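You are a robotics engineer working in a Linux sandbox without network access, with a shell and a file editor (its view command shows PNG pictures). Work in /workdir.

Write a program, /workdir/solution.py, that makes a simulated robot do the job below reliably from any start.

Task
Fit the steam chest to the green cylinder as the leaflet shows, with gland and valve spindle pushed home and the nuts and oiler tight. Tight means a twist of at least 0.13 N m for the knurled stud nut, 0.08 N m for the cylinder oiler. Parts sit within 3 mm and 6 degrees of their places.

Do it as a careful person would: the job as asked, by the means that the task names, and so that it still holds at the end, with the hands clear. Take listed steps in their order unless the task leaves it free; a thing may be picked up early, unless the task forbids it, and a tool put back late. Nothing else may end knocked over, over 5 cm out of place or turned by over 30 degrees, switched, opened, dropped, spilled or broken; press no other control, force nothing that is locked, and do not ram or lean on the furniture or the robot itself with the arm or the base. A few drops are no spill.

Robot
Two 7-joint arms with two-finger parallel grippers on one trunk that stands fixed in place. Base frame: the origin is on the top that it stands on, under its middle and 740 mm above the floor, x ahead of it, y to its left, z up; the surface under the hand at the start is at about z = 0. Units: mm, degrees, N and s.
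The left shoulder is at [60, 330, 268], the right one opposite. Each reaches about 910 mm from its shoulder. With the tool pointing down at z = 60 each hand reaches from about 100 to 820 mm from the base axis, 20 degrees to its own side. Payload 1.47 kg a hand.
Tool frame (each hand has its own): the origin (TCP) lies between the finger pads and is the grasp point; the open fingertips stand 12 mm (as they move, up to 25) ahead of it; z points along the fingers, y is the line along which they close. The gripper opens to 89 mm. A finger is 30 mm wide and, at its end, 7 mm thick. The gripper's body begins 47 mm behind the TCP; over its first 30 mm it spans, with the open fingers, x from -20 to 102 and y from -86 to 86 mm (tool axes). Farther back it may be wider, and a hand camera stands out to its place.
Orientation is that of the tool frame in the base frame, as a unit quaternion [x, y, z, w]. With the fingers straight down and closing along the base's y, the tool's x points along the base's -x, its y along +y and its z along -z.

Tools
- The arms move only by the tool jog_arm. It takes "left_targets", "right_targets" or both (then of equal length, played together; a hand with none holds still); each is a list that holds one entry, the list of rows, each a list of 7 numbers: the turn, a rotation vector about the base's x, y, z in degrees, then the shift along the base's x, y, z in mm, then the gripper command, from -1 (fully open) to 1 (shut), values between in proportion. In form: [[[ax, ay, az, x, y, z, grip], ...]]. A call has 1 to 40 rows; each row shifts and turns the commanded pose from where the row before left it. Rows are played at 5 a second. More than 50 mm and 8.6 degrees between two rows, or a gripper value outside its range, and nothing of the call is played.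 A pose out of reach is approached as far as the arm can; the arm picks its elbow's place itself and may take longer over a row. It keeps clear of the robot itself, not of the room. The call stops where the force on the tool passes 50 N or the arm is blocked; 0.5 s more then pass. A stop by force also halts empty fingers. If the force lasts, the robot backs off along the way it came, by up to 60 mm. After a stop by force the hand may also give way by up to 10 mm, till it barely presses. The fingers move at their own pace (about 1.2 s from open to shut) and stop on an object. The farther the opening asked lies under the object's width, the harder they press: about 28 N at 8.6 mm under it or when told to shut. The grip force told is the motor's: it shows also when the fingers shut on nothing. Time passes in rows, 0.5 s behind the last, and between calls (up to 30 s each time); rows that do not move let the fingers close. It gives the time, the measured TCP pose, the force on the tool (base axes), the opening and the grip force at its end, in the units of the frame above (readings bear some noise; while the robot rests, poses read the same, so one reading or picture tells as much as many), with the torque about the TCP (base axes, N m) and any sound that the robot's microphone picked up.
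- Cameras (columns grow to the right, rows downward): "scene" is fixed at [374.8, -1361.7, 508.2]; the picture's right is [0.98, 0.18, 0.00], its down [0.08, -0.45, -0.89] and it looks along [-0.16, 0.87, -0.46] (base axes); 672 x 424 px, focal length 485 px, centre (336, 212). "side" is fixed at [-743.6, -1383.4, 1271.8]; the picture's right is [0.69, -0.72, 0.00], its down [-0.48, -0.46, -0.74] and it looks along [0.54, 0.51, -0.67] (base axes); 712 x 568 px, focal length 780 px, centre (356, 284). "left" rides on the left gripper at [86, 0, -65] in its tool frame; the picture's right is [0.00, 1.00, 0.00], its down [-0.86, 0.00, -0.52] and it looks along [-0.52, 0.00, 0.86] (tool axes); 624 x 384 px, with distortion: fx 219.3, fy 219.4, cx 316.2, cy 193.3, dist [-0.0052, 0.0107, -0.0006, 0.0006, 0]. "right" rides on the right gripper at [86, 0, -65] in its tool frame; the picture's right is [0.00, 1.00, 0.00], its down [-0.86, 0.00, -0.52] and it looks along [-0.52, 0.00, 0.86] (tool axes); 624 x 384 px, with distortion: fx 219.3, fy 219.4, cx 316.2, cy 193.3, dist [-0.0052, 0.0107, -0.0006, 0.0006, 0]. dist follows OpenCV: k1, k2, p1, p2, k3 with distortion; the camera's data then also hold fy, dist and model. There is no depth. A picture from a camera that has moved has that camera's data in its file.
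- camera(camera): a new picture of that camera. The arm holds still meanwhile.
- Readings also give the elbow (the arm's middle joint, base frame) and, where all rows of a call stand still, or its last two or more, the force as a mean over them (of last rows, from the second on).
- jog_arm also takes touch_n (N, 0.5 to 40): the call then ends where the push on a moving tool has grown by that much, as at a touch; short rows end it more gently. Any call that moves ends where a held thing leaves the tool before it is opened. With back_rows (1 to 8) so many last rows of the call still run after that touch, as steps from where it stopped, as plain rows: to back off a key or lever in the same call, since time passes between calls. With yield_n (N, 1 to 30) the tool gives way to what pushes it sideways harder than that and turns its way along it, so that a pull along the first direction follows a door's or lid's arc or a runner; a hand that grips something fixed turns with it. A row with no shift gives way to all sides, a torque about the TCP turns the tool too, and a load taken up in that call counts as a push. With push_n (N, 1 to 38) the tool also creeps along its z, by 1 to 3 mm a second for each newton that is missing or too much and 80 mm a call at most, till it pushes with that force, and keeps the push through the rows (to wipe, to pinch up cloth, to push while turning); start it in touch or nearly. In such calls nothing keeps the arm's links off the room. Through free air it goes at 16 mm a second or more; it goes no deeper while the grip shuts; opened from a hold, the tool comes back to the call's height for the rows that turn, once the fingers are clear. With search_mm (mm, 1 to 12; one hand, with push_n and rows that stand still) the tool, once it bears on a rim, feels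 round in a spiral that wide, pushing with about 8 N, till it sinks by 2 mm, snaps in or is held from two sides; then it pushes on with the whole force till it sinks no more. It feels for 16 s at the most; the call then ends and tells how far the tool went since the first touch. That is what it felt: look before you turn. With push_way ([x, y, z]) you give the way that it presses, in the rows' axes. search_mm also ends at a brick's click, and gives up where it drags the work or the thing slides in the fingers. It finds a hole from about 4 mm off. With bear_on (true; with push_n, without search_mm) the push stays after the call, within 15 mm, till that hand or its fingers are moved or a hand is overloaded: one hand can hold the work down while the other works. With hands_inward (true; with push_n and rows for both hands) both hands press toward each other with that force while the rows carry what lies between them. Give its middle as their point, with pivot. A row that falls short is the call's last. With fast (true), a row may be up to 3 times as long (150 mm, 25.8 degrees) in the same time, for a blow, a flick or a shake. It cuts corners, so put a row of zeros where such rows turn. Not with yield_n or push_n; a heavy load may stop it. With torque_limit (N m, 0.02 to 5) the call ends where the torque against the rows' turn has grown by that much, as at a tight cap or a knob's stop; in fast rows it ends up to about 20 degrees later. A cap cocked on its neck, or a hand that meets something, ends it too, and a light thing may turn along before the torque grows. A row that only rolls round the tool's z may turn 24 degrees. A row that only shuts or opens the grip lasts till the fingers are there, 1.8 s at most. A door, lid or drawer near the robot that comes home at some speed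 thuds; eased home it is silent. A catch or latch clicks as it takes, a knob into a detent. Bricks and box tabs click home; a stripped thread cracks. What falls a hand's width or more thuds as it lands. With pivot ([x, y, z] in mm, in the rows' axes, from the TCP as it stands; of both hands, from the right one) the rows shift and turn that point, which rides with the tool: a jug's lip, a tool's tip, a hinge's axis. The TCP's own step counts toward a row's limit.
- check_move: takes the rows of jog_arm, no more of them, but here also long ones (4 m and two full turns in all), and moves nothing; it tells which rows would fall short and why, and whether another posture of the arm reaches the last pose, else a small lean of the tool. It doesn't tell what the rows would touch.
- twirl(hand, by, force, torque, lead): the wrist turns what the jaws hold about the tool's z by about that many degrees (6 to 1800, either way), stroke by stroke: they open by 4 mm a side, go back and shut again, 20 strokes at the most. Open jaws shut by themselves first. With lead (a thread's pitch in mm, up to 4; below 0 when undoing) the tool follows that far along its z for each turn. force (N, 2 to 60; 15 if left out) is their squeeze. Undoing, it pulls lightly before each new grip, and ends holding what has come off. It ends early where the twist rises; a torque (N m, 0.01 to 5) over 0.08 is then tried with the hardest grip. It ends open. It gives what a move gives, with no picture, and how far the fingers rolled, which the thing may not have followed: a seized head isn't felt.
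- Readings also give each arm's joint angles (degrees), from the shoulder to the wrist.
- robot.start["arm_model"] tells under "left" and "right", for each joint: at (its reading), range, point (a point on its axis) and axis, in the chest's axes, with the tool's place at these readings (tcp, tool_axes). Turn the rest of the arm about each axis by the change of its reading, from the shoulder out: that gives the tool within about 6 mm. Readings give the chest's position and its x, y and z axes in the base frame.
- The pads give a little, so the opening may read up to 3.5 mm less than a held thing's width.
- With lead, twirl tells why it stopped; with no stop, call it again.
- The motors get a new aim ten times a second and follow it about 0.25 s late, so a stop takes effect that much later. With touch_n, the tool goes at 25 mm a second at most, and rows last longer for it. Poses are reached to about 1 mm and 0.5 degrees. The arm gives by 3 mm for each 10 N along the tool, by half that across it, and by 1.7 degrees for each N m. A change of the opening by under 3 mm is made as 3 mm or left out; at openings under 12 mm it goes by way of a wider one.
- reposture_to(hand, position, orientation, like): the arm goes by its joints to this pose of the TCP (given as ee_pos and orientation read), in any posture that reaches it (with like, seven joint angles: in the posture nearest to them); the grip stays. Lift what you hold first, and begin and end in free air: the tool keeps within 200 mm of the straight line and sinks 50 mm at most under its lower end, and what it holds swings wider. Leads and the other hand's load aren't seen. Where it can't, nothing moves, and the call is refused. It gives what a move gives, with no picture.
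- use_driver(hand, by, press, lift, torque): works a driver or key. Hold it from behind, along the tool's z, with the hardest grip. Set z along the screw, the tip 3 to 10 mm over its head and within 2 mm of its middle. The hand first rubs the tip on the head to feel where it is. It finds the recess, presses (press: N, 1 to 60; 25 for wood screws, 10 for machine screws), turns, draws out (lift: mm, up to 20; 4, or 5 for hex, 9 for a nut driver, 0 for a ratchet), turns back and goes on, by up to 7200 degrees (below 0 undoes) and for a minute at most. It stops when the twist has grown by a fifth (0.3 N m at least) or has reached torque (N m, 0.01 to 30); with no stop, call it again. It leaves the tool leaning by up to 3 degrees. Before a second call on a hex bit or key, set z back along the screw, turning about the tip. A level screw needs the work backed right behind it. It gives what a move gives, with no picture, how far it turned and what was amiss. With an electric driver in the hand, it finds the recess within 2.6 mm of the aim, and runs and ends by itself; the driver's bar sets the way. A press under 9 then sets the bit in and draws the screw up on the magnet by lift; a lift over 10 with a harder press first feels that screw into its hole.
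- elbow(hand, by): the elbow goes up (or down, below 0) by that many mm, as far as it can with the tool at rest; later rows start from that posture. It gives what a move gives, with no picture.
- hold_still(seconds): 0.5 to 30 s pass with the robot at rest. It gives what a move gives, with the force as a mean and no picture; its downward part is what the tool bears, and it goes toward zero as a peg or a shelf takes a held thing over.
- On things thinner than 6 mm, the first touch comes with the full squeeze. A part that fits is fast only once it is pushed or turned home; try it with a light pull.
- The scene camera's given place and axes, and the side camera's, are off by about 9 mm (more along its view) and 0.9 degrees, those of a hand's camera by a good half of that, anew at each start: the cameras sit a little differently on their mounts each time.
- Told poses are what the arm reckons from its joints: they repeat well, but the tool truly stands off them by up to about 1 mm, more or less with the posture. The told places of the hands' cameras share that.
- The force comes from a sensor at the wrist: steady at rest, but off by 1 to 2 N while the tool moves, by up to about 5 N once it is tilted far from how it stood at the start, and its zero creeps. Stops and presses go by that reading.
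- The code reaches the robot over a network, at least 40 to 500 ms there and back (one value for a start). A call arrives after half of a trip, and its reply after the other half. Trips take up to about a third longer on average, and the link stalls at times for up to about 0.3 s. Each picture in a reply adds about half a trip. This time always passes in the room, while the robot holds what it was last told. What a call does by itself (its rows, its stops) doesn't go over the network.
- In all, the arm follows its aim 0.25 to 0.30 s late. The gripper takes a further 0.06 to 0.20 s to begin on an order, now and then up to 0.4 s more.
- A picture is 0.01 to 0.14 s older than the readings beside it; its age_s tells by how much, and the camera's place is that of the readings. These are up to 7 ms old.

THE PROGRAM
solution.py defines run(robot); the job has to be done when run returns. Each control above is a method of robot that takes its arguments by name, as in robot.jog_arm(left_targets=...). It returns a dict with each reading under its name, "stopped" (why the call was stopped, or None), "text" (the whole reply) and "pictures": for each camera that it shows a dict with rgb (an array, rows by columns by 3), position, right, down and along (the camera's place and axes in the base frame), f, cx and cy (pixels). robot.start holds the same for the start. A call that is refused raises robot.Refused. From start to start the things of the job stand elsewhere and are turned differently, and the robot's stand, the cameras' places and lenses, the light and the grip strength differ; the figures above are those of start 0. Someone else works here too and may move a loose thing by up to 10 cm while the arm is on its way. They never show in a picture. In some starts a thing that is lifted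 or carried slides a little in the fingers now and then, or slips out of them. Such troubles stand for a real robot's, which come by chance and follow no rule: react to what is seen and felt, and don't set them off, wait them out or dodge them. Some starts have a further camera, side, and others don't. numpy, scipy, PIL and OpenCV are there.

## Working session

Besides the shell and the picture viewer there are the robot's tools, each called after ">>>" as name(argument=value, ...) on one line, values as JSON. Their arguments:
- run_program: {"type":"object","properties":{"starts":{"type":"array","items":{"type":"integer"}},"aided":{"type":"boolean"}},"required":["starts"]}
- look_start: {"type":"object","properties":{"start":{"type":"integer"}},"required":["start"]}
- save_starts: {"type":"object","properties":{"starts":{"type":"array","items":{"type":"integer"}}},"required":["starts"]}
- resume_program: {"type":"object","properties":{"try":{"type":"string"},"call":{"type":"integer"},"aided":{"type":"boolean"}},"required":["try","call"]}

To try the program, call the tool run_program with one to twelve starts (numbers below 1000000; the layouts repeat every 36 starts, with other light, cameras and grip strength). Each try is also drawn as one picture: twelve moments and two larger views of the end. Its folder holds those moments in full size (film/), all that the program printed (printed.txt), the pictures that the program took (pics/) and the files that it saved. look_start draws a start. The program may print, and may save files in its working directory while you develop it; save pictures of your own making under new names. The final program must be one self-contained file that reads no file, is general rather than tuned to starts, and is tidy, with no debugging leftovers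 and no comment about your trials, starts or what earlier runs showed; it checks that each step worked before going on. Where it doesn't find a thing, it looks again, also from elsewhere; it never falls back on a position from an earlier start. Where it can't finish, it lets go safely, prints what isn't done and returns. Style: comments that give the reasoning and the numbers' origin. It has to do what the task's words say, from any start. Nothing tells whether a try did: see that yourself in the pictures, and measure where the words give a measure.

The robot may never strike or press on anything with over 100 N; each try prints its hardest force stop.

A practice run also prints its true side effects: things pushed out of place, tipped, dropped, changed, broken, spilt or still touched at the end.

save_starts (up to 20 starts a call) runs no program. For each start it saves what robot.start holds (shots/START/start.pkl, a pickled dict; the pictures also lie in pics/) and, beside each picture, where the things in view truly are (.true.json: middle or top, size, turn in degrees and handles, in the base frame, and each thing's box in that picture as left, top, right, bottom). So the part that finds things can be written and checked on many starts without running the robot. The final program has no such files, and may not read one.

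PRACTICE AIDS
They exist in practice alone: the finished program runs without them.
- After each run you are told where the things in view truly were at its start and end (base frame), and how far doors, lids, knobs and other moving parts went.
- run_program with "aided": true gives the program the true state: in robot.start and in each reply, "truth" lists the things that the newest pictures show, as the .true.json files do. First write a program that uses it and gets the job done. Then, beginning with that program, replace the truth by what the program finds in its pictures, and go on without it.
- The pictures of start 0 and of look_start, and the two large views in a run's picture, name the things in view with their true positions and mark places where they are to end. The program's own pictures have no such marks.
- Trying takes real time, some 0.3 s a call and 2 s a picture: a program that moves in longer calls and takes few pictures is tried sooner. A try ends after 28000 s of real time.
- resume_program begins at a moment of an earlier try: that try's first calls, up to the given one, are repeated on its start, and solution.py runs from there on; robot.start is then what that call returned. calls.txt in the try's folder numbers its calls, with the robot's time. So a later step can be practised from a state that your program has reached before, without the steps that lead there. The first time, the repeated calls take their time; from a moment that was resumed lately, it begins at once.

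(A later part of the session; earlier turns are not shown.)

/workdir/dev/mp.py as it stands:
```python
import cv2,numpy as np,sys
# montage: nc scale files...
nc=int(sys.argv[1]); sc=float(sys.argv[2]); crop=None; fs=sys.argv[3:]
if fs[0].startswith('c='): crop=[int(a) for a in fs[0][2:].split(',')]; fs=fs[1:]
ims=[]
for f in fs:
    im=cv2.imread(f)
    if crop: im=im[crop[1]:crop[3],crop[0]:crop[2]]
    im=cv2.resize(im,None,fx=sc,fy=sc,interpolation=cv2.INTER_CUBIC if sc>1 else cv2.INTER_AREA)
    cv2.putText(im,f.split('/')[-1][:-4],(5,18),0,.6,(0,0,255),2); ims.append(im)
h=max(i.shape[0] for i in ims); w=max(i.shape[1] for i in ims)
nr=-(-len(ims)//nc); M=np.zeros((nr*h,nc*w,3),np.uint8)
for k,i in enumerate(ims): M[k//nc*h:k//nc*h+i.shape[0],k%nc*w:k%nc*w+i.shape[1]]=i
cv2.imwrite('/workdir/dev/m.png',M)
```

```bash
cd /workdir; cut -c1-200 runs/031_start5/printed.txt; tail -2 runs/031_start5/calls.txt
```

```text
resume [296.2 -49.9 109.7] [-90.16   0.    -0.16] F [-0.3, -0.5, 0.0] T [0.04, 0.0, -0.01] w 22.8 25.9 t 169.5  []
        [(' chest', [296.0, 16.0, 93.0], -90.0, 0), (' gland', [297.0, -34.0, 93.0], -90.0, 0)]
(0, 1) [295.9 -50.8 110.3] [-90.32   0.    -0.16] F [0.0, -0.2, 0.1] T [0.01, 0.0, -0.01] w 22.8 25.8 t 172.6  []
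      [0.0, -0.13, -0.04]
(0, 2) [295.8 -50.6 110.5] [-90.32   0.    -0.16] F [-0.1, 0.1, -1.6] T [-0.03, 0.02, 0.0] w 22.8 26.1 t 174.2  []
      [-0.02, -0.17, -1.4]
(0, 3) [295.8 -50.4 111.2] [-90.32   0.24  -0.08] F [0.1, -0.6, -3.9] T [-0.13, -0.04, -0.01] w 22.8 25.5 t 175.7  []
      [0.3, -0.65, -3.81]
(0, 0) [296.2 -50.6 109.5] [-90.32   0.    -0.16] F [-0.2, -1.0, 3.0] T [0.05, 0.0, -0.01] w 22.8 26.2 t 177.9  []
      [-0.13, -0.4, 1.04]
(0, -1) [296.2 -50.5 109.5] [-90.16  -0.16  -0.  ] F [0.8, 0.0, 5.0] T [0.12, 0.0, -0.03] w 22.8 25.7 t 179.4  []
      [0.56, 0.1, 5.19]
(0, -2) [296.2 -50.6 109.4] [-90.16  -0.16  -0.  ] F [0.1, 0.9, 7.6] T [0.15, -0.03, -0.03] w 22.8 25.3 t 180.9  []
      [0.04, 0.88, 7.47]
(0, -3) [296.1 -51.1 108.7] [-90.16  -0.16  -0.  ] F [-0.1, 0.5, 7.5] T [0.14, -0.01, -0.01] w 22.8 25.9 t 182.4  []
      [-0.15, 0.49, 7.57]
(0, 0) [295.3 -50.4 108.6] [-90.32   0.    -0.16] F [0.0, -1.1, 0.5] T [-0.01, -0.04, -0.01] w 22.8 25.9 t 183.9  []
      [0.39, -1.46, 0.79]
(1, 0) [296.3 -50.5 108.7] [-90.16  -0.08  -0.08] F [-1.4, 0.1, 0.9] T [0.02, 0.02, 0.02] w 22.8 25.9 t 185.4  []
      [-1.17, -0.02, 0.91]
(2, 0) [296.8 -50.5 108.7] [-90.16  -0.08  -0.08] F [-2.7, 0.2, 1.1] T [0.03, 0.03, 0.06] w 22.8 25.7 t 187.0  []
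      [-2.68, 0.29, 0.95]
(3, 0) [296.8 -50.6 108.6] [-90.16  -0.16  -0.32] F [-5.5, 1.0, 2.0] T [0.03, 0.04, 0.14] w 22.8 25.9 t 188.5  []
      [-5.33, 0.91, 1.93]
(0, 0) [295.9 -50.3 108.7] [-90.32   0.    -0.16] F [-0.1, 0.0, 0.5] T [-0.03, -0.06, -0.01] w 22.8 25.7 t 190.0  []
      [-0.16, -0.13, 0.37]
(-1, 0) [295.1 -50.2 108.6] [-90.32  -0.     0.  ] F [1.6, -0.5, 0.4] T [0.02, -0.05, -0.04] w 22.8 26.1 t 191.5  []
      [1.51, -0.28, 0.45]
(-2, 0) [294.3 -50.7 108.8] [-90.4  -0.    0. ] F [2.7, -0.7, -0.1] T [-0.04, -0.07, -0.1] w 22.8 25.7 t 193.0  []
      [2.37, -0.91, 0.03]
(-3, 0) [294.2 -50.6 108.9] [-90.32   0.08   0.24] F [5.0, -1.4, -0.8] T [-0.04, -0.12, -0.17] w 22.8 26.1 t 194.5  []
      [4.79, -1.31, -0.76]
(0, 0) [295.1 -50.6 108.7] [-90.16   0.    -0.16] F [-0.8, -0.2, 0.4] T [0.03, -0.06, -0.01] w 22.8 26.3 t 196.0  []
      [-0.44, -0.21, 0.46]
home [295.2 -50.6 108.7] [-90.16   0.    -0.16] F [-0.2, -0.9, 0.1] T [0.02, -0.02, -0.01] w 22.8 25.8 t 197.3 stopped in row 2 (left hand): the force on the tool changed by as much as was asked; the 
        [(' chest', [296.0, 16.0, 93.0], -91.0, 0), (' gland', [296.0, -34.0, 93.0], -90.0, 4)]
grip 27 [295.2 -50.5 108.7] [-90.32   0.    -0.16] F [-0.2, -0.2, 0.3] T [0.02, -0.03, -0.02] w 26.9 0.0 t 199.1  []
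        [(' chest', [296.0, 16.0, 93.0], -91.0, 0), (' gland', [296.0, -34.0, 92.0], -90.0, 5)]
        [(' chest', [296.0, 16.0, 93.0], -91.0, 0), (' gland', [296.0, -34.0, 92.0], -90.0, 5)]
        [(' chest', [296.0, 16.0, 93.0], -91.0, 0), (' gland', [296.0, -34.0, 92.0], -90.0, 5)]
        [(' chest', [296.0, 16.0, 93.0], -91.0, 0), (' gland', [296.0, -34.0, 92.0], -90.0, 5)]
        [(' chest', [296.0, 16.0, 93.0], -91.0, 0), (' gland', [296.0, -34.0, 92.0], -90.0, 5)]
grip 40 [295.2 -50.6 108.7] [-90.32   0.    -0.16] F [-0.1, -0.1, 0.4] T [0.01, -0.02, 0.0] w 40.0 0.2 t 222.6  []
        [(' chest', [296.0, 16.0, 93.0], -91.0, 0), (' gland', [296.0, -34.0, 92.0], -90.0, 5)]
137 222.6 s jog_arm
138 223.0 s camera
```

```bash
cd /workdir; python dev/mp.py 4 0.62 $(for s in 1 2 4 6 9 11 13 16 18 19 22 23 26 27 31 33 34 35 25 15; do echo shots/$s/pics/000_right.png; done); python - <<'E'
import pickle
s=pickle.load(open('shots/5/start.pkl','rb'))
print(s.keys()); print(s['arm_model']); print({k:(v if k!='rgb' else v.shape) for k,v in s['pictures']['left'].items()})
E
cat dev/lay.py
```

```text
dict_keys(['stopped', 'text', 'clock', 'left_ee_pos', 'left_orientation', 'left_force', 'left_wrist_torque', 'left_width', 'left_grasp_force', 'left_joint angles', 'left_elbow', 'right_ee_pos', 'right_orientation', 'right_force', 'right_wrist_torque', 'right_width', 'right_grasp_force', 'right_joint angles', 'right_elbow', 'chest position', 'chest axes', 'pictures', 'arm_model'])
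{'left': {'at': [38.61, -18.83, -15.48, 125.03, -5.14, 73.25, -154.61], 'range': [[-175.0, 175.0], [-116.0, 118.0], [-175.0, 175.0], [-3.0, 181.0], [-175.0, 175.0], [-95.0, 178.0], [-175.0, 175.0]], 'point': [[60.0, 330.0, 0.0], [60.0, 330.0, 0.0], [-13.9, 389.0, 277.4], [32.3, 370.1, 293.7], [351.6, 226.1, 268.7], [351.6, 226.1, 268.7], [420.2, 193.4, 171.7]], 'axis': [[0.0, 0.0, -1.0], [0.624, 0.7815, 0.0], [0.2522, -0.2014, -0.9465], [0.404, 0.9107, -0.0861], [-0.8648, 0.4109, 0.2886], [0.429, 0.9033, -0.0004], [0.0006, 0.0002, 1.0]], 'slides': [False, False, False, False, False, False, False], 'tcp': [420.1, 193.4, 21.9], 'tool_axes': [[-1.0, 0.0002, 0.0006], [0.0002, 1.0, -0.0002], [-0.0006, -0.0002, -1.0]]}, 'right': {'at': [78.83, -35.04, -46.47, 124.39, -24.92, 82.15, -138.31], 'range': [[-175.0, 175.0], [-116.0, 118.0], [-175.0, 175.0], [-3.0, 181.0], [-175.0, 175.0], [-95.0, 178.0], [-175.0, 175.0]], 'point': [[60.0, -330.0, 0.0], [60.0, -330.0, 0.0], [27.4, -495.0, 239.9], [70.5, -473.4, 260.7], [352.7, -265.7, 283.7], [352.7, -265.7, 283.7], [409.6, -215.2, 186.8]], 'axis': [[0.0, 0.0, 1.0], [-0.981, 0.1938, 0.0], [-0.1113, -0.5632, 0.8188], [-0.5606, 0.7159, 0.4162], [0.74, 0.6587, -0.1361], [-0.665, 0.7468, -0.0013], [0.0013, -0.0007, -1.0]], 'slides': [False, False, False, False, False, False, False], 'tcp': [409.8, -215.3, 37.0], 'tool_axes': [[-1.0, 0.0002, -0.0013], [0.0002, 1.0, -0.0007], [0.0013, -0.0007, -1.0]]}}
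{'position': array([334.4, 194.4, 354.4]), 'right': array([4.e-04, 1.e+00, 0.e+00]), 'down': array([ 8.559e-01, -3.000e-04,  5.170e-01]), 'along': array([ 5.170e-01, -2.000e-04, -8.559e-01]), 'f': 219.3, 'cx': 316.2, 'cy': 193.3, 'fy': 219.4, 'dist': array([-0.0052,  0.0107, -0.0006,  0.0006,  0.    ]), 'model': 'radial', 'age_s': 0.045, 'rgb': (384, 624, 3)}
import json,pickle,glob,numpy as np
def things(s):
    out=[]
    for f in glob.glob(f'/workdir/shots/{s}/pics/*.true.json'):
        for t in json.load(open(f))['things']:
            if not any(o['name']==t['name'] and o['centre']==t['centre'] for o in out): out.append(t)
    return out
if __name__=='__main__':
  for s in range(36):
    T=things(s); st=pickle.load(open(f'/workdir/shots/{s}/start.pkl','rb'))
    print('==',s,list(st['pictures']),'L',st['left_ee_pos'],'R',st['right_ee_pos'],'scene',st['pictures']['scene']['position'], st['pictures']['left']['rgb'].shape, st['pictures']['left']['f'])
    print('   '+'; '.join(f"{t['name'].split()[-1]} {t['centre'][0]:.0f},{t['centre'][1]:.0f} y{t['yaw']:.0f}"+(f" t{t['tilt']}" if t['tilt'] else '') for t in sorted(T,key=lambda t:t['name'])))
```

View /workdir/dev/m.png

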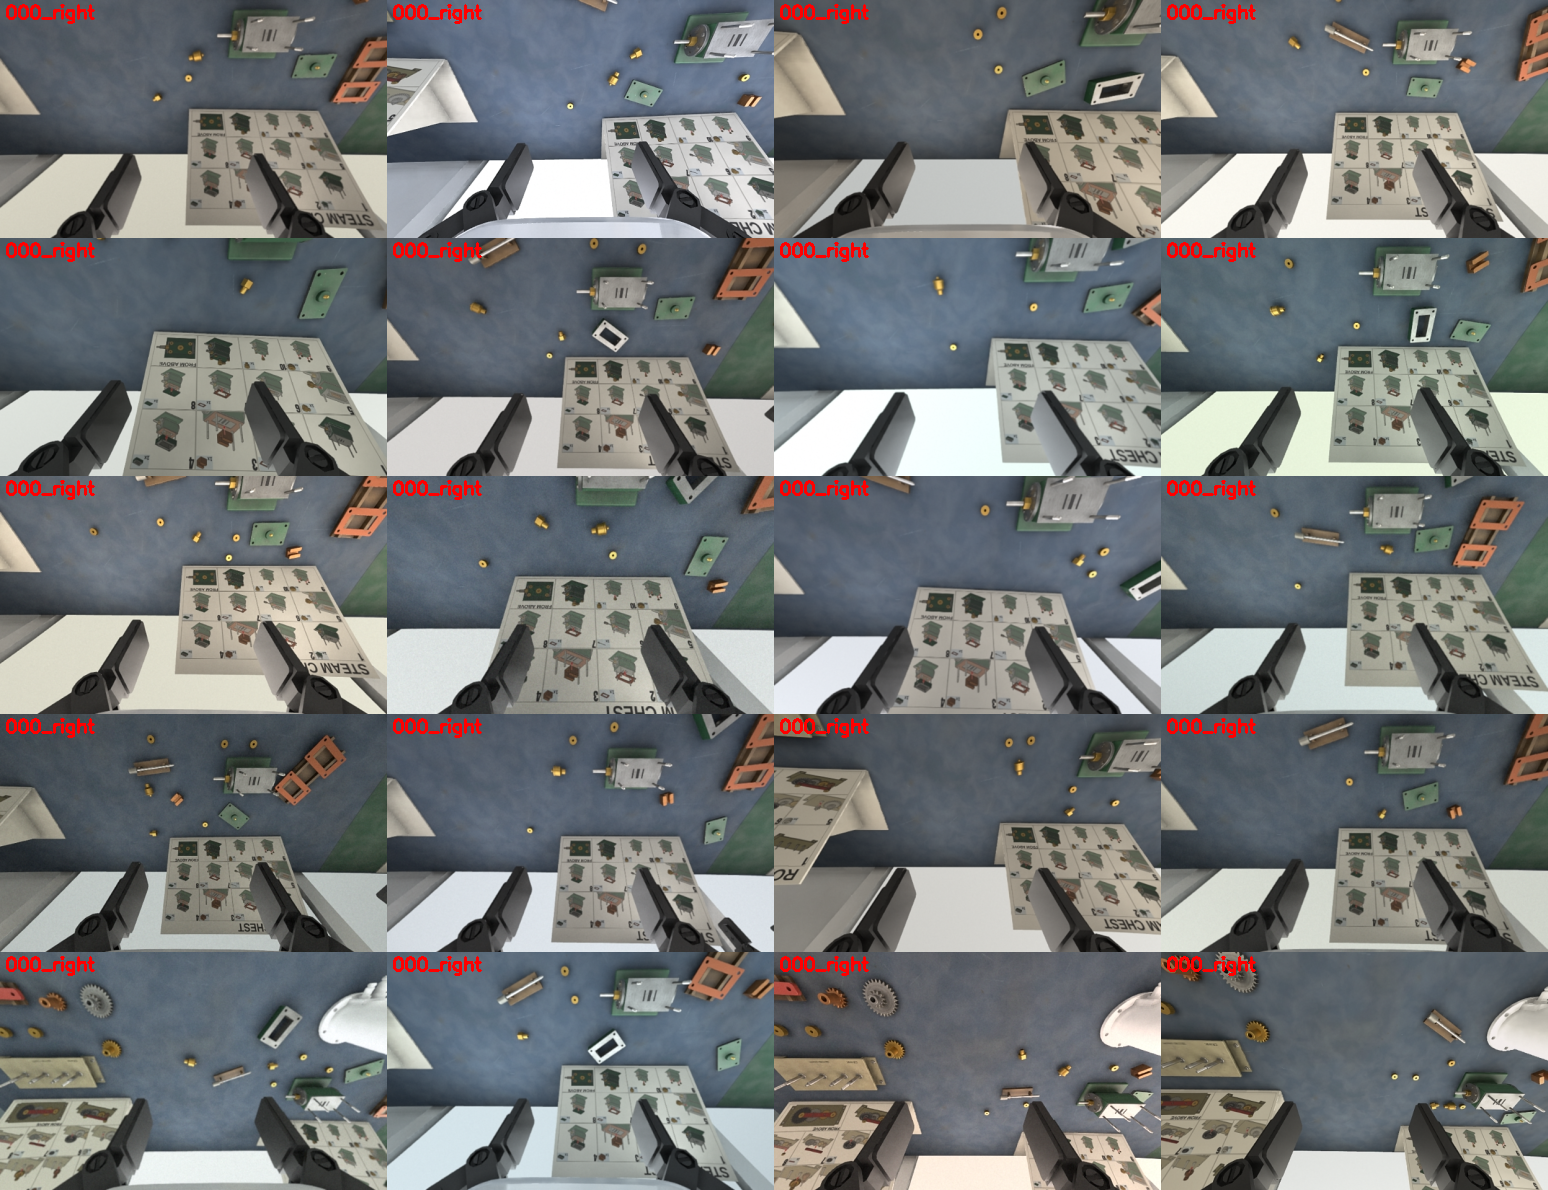

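```bash
cd /workdir; ls; ls dev; ls runs; cat dev/base1.py; cat dev/aid.py
```

```text
dev
pics
runs
shots
solution.py
start0
aid.py
base0.py
base1.py
lay.py
m.png
m1.py
m2.py
m3.py
m4.py
m5.py
m6.py
meas.py
mont.py
mp.py
pk2png.py
t10.py
t11.py
t12.py
t13.py
t14.py
t15.py
t16.py
t17.py
t18.py
t19.py
t20.py
t21.py
t22.py
t24.py
t25.py
t26.py
t27.py
t28.py
t29.py
t30.py
t31.py
t9.py
002_start1
004_start5
005_start5
006_start5
007_start5
008_start5
009_start5
010_start5
011_start5
012_start5
013_start5
014_start5
015_start5
016_start5
017_start5
018_start5
019_start5
020_start5
021_start5
022_start5
023_start5
024_start5
025_start5
026_start5
027_start5
028_start5
029_start5
030_start5
031_start5
import numpy as np, cv2, pickle, time
from scipy.spatial.transform import Rotation as Rot
np.set_printoptions(precision=2,suppress=True,linewidth=160)
DOWN=Rot.from_quat([0,1,0,0])
SH={'left':np.array([60,330.]),'right':np.array([60,-330.])}
def ori(yaw=0,pitch=0,roll=0):
    return Rot.from_euler('ZYX',[yaw,-pitch,roll],degrees=True)*DOWN
def wrap(a): return (a+180)%360-180
def tip(w): return np.sqrt(55**2-(w/2-9)**2)-30.04
def gcmd(w): return float(np.clip(1-2*w/89,-1,1))
class R:
    def __init__(s,robot,h,g=-1):
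        s.r=robot; s.h=h; s.st=robot.start; s.g=g; s.n=0; s.k=1
        if h+'_ee_pos' not in s.st: s.st=robot.hold_still(seconds=.5)
        s.p=s.pos(); s.q=s.rot()
    def pos(s): return np.array(s.st[s.h+'_ee_pos'],float)
    def rot(s): return Rot.from_quat(s.st[s.h+'_orientation'])
    def ypr(s,q=None):
        y,p,r=((s.q if q is None else q)*DOWN.inv()).as_euler('ZYX',degrees=True); return np.array([y,-p,r])
    def rows(s,rows,**k):
        s.st=s.r.jog_arm(**{s.h+'_targets':[[list(map(float,r)) for r in rows]]},**k)
        d=0
        for r in rows: s.q=Rot.from_rotvec(r[:3],degrees=True)*s.q; s.p=s.p+r[3:6]; d+=np.linalg.norm(r[3:6])+np.linalg.norm(r[:3])
        s.err=s.pos()-s.p
        if d>120 or s.st['stopped'] or k.get('push_n') or np.abs(s.err).max()>1.5: s.k=0
        s.k+=1; s.p=s.p+s.err/s.k; s.q=Rot.from_rotvec((s.rot()*s.q.inv()).as_rotvec()/s.k)*s.q
        return s.st
    def sync(s,st): s.st=st; s.p=s.pos(); s.q=s.rot(); s.k=1; return st
    def az(s,p): d=p[:2]-SH[s.h]; return np.degrees(np.arctan2(d[1],d[0]))
    def move(s,p=None,ypr=None,g=None,step=40,astep=8,short=False,**k):
        if g is not None: s.g=g
        p0=s.p.copy(); a0=s.ypr()
        p=p0 if p is None else np.array(p,float)
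        a=a0.copy() if ypr is None else np.array(list(ypr)+[0]*(3-len(ypr)),float)
        j7=s.st[s.h+'_joint angles'][6]*(1 if s.h=='right' else -1)
        if short or ypr is None or abs(wrap(a[0]-a0[0]))<10: a[0]=a0[0]+wrap(a[0]-a0[0])
        else:
            u0=a0[0]-s.az(p0); u0=180-j7+wrap(u0-(180-j7))
            u1=(a[0]-s.az(p))%360
            a[0]=a0[0]+u1-u0+s.az(p)-s.az(p0)
        n=max(1,int(np.ceil(max(np.linalg.norm(p-p0)/step,np.abs(a-a0).sum()/astep))))
        rows=[]
        for i in range(n):
            w=(ori(*(a0+(a-a0)*(i+1)/n))*ori(*(a0+(a-a0)*i/n)).inv()).as_rotvec(degrees=True)
            rows.append([*w,*((p-p0)/n),s.g])
        for i in range(0,n,40): s.rows(rows[i:i+40],**k)
        return s.st
    def grip(s,w): s.g=gcmd(w); s.rows([[0,0,0,0,0,0,s.g]]); s.show('grip %.0f'%w)
    def show(s,tag,name=None):
        r=s.st; h=s.h
        extra=[l for l in r['text'].split('\n') if not l.startswith(('left','right','chest','clock'))]
        print(tag,s.pos(),s.ypr(s.rot()),'F',r[h+'_force'],'T',r[h+'_wrist_torque'],'w',r[h+'_width'],r[h+'_grasp_force'],'t',r['clock'],(r['stopped'] or '')[:110],[e for e in extra if not e.startswith('stopped')])
        if name: print('     ',[(t['centre'],t['yaw'],t['tilt']) for t in s.cam(tag.replace(' ','_')).get('truth',[]) if name in t['name']])
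    def cam(s,name=None):
        r=s.r.camera(camera=s.h); s.n+=1; r['st']={k:v for k,v in s.st.items() if k!='pictures'}
        pickle.dump(r,open(f'{name or "c%03d"%s.n}.pkl','wb')); return r
    def over(s,p,ypr,z=200):
        s.move([*s.p[:2],max(z,s.p[2])]); s.move([*p[:2],z],ypr); s.move(p,ypr); s.move(np.array(p)+[0,0,3],ypr); s.move(p,ypr)
def u(a): return np.array([np.cos(np.radians(a)),np.sin(np.radians(a)),0])
def trs(r,name,cam=None):
    return [t for t in r.r.camera(camera=cam or r.h)['truth'] if name in t['name']]
def tr(r,name,near=None):
    L=trs(r,name) or trs(r,name,'scene') or trs(r,name,'side')
    if near is not None: L.sort(key=lambda t:np.linalg.norm(np.array(t['centre'][:2])-near[:2]))
    return L[0]
def T(r,*names): print('       ',[(x['name'][-7:],x['centre'],x['yaw'],x['tilt']) for x in r.r.camera(camera=r.h)['truth'] if any(k in x['name'] for k in names)])
def lower(b,z,f=6,name=None):
    b.move([*b.p[:2],z],step=4,touch_n=f); b.show('down',name)
    xy=b.p[:2].copy()
    for d in [(0,0),(.7,0),(-.7,0),(0,.7),(0,-.7),(.7,.7),(-.7,.7),(-.7,-.7),(.7,-.7)]:
        if b.pos()[2]<z+2.5: return True
        b.move([*(xy+d),b.pos()[2]+1.5]); b.move([*(xy+d),z],step=4,touch_n=f); b.show('down %s'%(d,),name)
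    return b.pos()[2]<z+2.5
```

```bash
cd /workdir; cat dev/meas.py; cat dev/lay.py; cat dev/mp.py
```

```text
import pickle,glob,numpy as np,re,sys,cv2
sys.path.insert(0,'/workdir/dev')
from base0 import ori,Rot
from scipy.optimize import least_squares
from scipy.ndimage import map_coordinates
np.set_printoptions(precision=2,suppress=True,linewidth=150)
D='/workdir/runs/005_start5/'
TCP={}
for l in open(D+'printed.txt'):
    nm,h=l.split()[:2]; g=re.findall(r'\[([^\]]*)\]',l)
    TCP[nm]=(h,np.array(eval(g[1])),ori(*[float(x) for x in g[2].split()]))
class V:
    def __init__(s,nm,src='cam'):
        h,t,R=TCP[nm]; s.h=h; s.nm=nm
        p=pickle.load(open(D+nm+'.pkl','rb'))['pictures'][h]; s.p=p
        s.R0=Rot.from_matrix(np.array([p['right'],p['down'],p['along']]).T).as_matrix()
        s.t0=p['position'] if src=='cam' else t+R.apply([86,0,-65])
        s.rgb=p['rgb']; s.f=cv2.GaussianBlur(p['rgb'].astype(np.float32),(0,0),.6); s.cal(np.zeros(6))
    def cal(s,c):
        s.R=s.R0@Rot.from_rotvec(c[3:],degrees=True).as_matrix(); s.t=s.t0+s.R0@c[:3]; return s
    def proj(s,P):
        Q=(np.asarray(P,float)-s.t)@s.R; x=Q[...,0]/Q[...,2]; y=Q[...,1]/Q[...,2]; k1,k2,p1,p2,k3=s.p['dist']; r=x*x+y*y
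        d=1+r*(k1+r*k2)
        return np.stack([(x*d+2*p1*x*y+p2*(r+2*x*x))*s.p['f']+s.p['cx'],(y*d+p1*(r+2*y*y)+2*p2*x*y)*s.p['fy']+s.p['cy']],-1)
    def rect(s,o,ex,ey,w,h,k=6):
        a,b=np.meshgrid((np.arange(w*k)+.5)/k-w/2,-((np.arange(h*k)+.5)/k-h/2))
        uv=s.proj(np.array(o)+a[...,None]*np.array(ex)+b[...,None]*np.array(ey)).astype(np.float32)
        im=cv2.remap(s.rgb[:,:,::-1],uv[...,0],uv[...,1],cv2.INTER_CUBIC)
        ov=im.copy()
        for x in range(-w//20*10,w//2,10): cv2.line(ov,(int((x+w/2)*k),0),(int((x+w/2)*k),h*k),(0,0,255) if x==0 else (0,255,255),1)
        for y in range(-h//20*10,h//2,10): cv2.line(ov,(0,int((h/2-y)*k)),(w*k,int((h/2-y)*k)),(0,0,255) if y==0 else (0,255,255),1)
        return cv2.addWeighted(im,.65,ov,.35,0)
    def search(s,P,T,r):
        u=s.proj(P); d=s.proj(P+T*.1)-u; d/=np.linalg.norm(d,axis=1)[:,None]; n=np.c_[d[:,1],-d[:,0]]
        o=np.arange(-r-.5,r+.6,.25); q=u[:,None]+o[None,:,None]*n[:,None]
        I=np.stack([map_coordinates(s.f[...,c],[q[...,1],q[...,0]],order=3,mode='nearest',prefilter=False) for c in range(3)],-1)
        g=np.linalg.norm(I[:,4:]-I[:,:-4],axis=2); k=g.argmax(1); ok=(k>0)&(k<g.shape[1]-1); k=np.clip(k,1,g.shape[1]-2); i=np.arange(len(P))
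        a,b,c=g[i,k-1],g[i,k],g[i,k+1]; off=o[k+2]+.25*.5*(a-c)/(a-2*b+c-1e-9)
        return u+off[:,None]*n,n,ok&(b>6)
def poly(pts,z,n=10,m=.12):
    pts=np.array(pts,float); P=[];T=[]
    for a,b in zip(pts,np.roll(pts,-1,0)):
        for t in np.linspace(m,1-m,n): P.append([*(a+(b-a)*t),z]); T.append([*((b-a)/np.linalg.norm(b-a)),0])
    return np.array(P),np.array(T)
def rect(cx,cy,a,b,z,n=10,m=.12): return poly([(cx-a,cy-b),(cx+a,cy-b),(cx+a,cy+b),(cx-a,cy+b)],z,n,m)
def circ(cx,cy,r,z,n=16):
    a=np.arange(n)*2*np.pi/n; return np.c_[cx+r*np.cos(a),cy+r*np.sin(a),np.full(n,z)],np.c_[-np.sin(a),np.cos(a),0*a]
def cat(L): return np.vstack([l[0] for l in L]),np.vstack([l[1] for l in L])
def place(E,x,y,yaw,z=0):
    R=Rot.from_euler('z',yaw,degrees=True).as_matrix(); return E[0]@R.T+[x,y,z],E[1]@R.T
def fit(fun,x,radii=(4,3,2,1.5,1.5),prior=None):
    # fun(x) -> list of (view,P,T), views calibrated as a side effect
    x=np.array(x,float); x0=x.copy()
    for r in radii:
        obs=[v.search(P,T,r) for v,P,T in fun(x)]
        def res(x):
            o=np.concatenate([((v.proj(P)-u)*n).sum(1)[ok] for (v,P,T),(u,n,ok) in zip(fun(x),obs)])
            return o if prior is None else np.r_[o,(x-x0)*prior]
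        s=least_squares(res,x,loss='cauchy',f_scale=r/5); x=s.x
    print('med',np.median(np.abs(s.fun)).round(3),len(s.fun)); return x
def grid(ims,nc,fn='/workdir/dev/m.png'):
    h=max(i.shape[0] for i in ims); w=max(i.shape[1] for i in ims)
    nr=-(-len(ims)//nc); M=np.zeros((nr*h,nc*w,3),np.uint8)
    for k,i in enumerate(ims): M[k//nc*h:k//nc*h+i.shape[0],k%nc*w:k%nc*w+i.shape[1]]=i
    cv2.imwrite(fn,M)
def sil(v,A,B,r1,r2=None,n=6,m=.1):
    r2=r1 if r2 is None else r2
    A=np.array(A,float);B=np.array(B,float); ax=(B-A)/np.linalg.norm(B-A); P=[];T=[]
    for t in np.linspace(m,1-m,n):
        c=A+(B-A)*t; r=r1+(r2-r1)*t; w=v.t-c; w=w-ax*(w@ax); d=np.linalg.norm(w); w/=d; s=np.cross(ax,w); k=r/d
        for sg in (1,-1): P.append(c+r*(k*w+sg*np.sqrt(1-k*k)*s)); T.append(ax)
    return np.array(P),np.array(T)
def overlay(v,P,k=5,pad=12):
    u=v.proj(P); a=np.maximum(u.min(0).astype(int)-pad,0); b=u.max(0).astype(int)+pad
    im=cv2.resize(v.rgb[a[1]:b[1],a[0]:b[0],::-1],None,fx=k,fy=k,interpolation=cv2.INTER_CUBIC)
    for p in (u-a+.5)*k-.5: cv2.circle(im,(int(p[0]*16),int(p[1]*16)),20,(0,0,255),-1,16,4)
    return im
import json,pickle,glob,numpy as np
def things(s):
    out=[]
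    for f in glob.glob(f'/workdir/shots/{s}/pics/*.true.json'):
        for t in json.load(open(f))['things']:
            if not any(o['name']==t['name'] and o['centre']==t['centre'] for o in out): out.append(t)
    return out
if __name__=='__main__':
  for s in range(36):
    T=things(s); st=pickle.load(open(f'/workdir/shots/{s}/start.pkl','rb'))
    print('==',s,list(st['pictures']),'L',st['left_ee_pos'],'R',st['right_ee_pos'],'scene',st['pictures']['scene']['position'], st['pictures']['left']['rgb'].shape, st['pictures']['left']['f'])
    print('   '+'; '.join(f"{t['name'].split()[-1]} {t['centre'][0]:.0f},{t['centre'][1]:.0f} y{t['yaw']:.0f}"+(f" t{t['tilt']}" if t['tilt'] else '') for t in sorted(T,key=lambda t:t['name'])))
import cv2,numpy as np,sys
# montage: nc scale files...
nc=int(sys.argv[1]); sc=float(sys.argv[2]); crop=None; fs=sys.argv[3:]
if fs[0].startswith('c='): crop=[int(a) for a in fs[0][2:].split(',')]; fs=fs[1:]
ims=[]
for f in fs:
    im=cv2.imread(f)
    if crop: im=im[crop[1]:crop[3],crop[0]:crop[2]]
    im=cv2.resize(im,None,fx=sc,fy=sc,interpolation=cv2.INTER_CUBIC if sc>1 else cv2.INTER_AREA)
    cv2.putText(im,f.split('/')[-1][:-4],(5,18),0,.6,(0,0,255),2); ims.append(im)
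h=max(i.shape[0] for i in ims); w=max(i.shape[1] for i in ims)
nr=-(-len(ims)//nc); M=np.zeros((nr*h,nc*w,3),np.uint8)
for k,i in enumerate(ims): M[k//nc*h:k//nc*h+i.shape[0],k%nc*w:k%nc*w+i.shape[1]]=i
cv2.imwrite('/workdir/dev/m.png',M)
```

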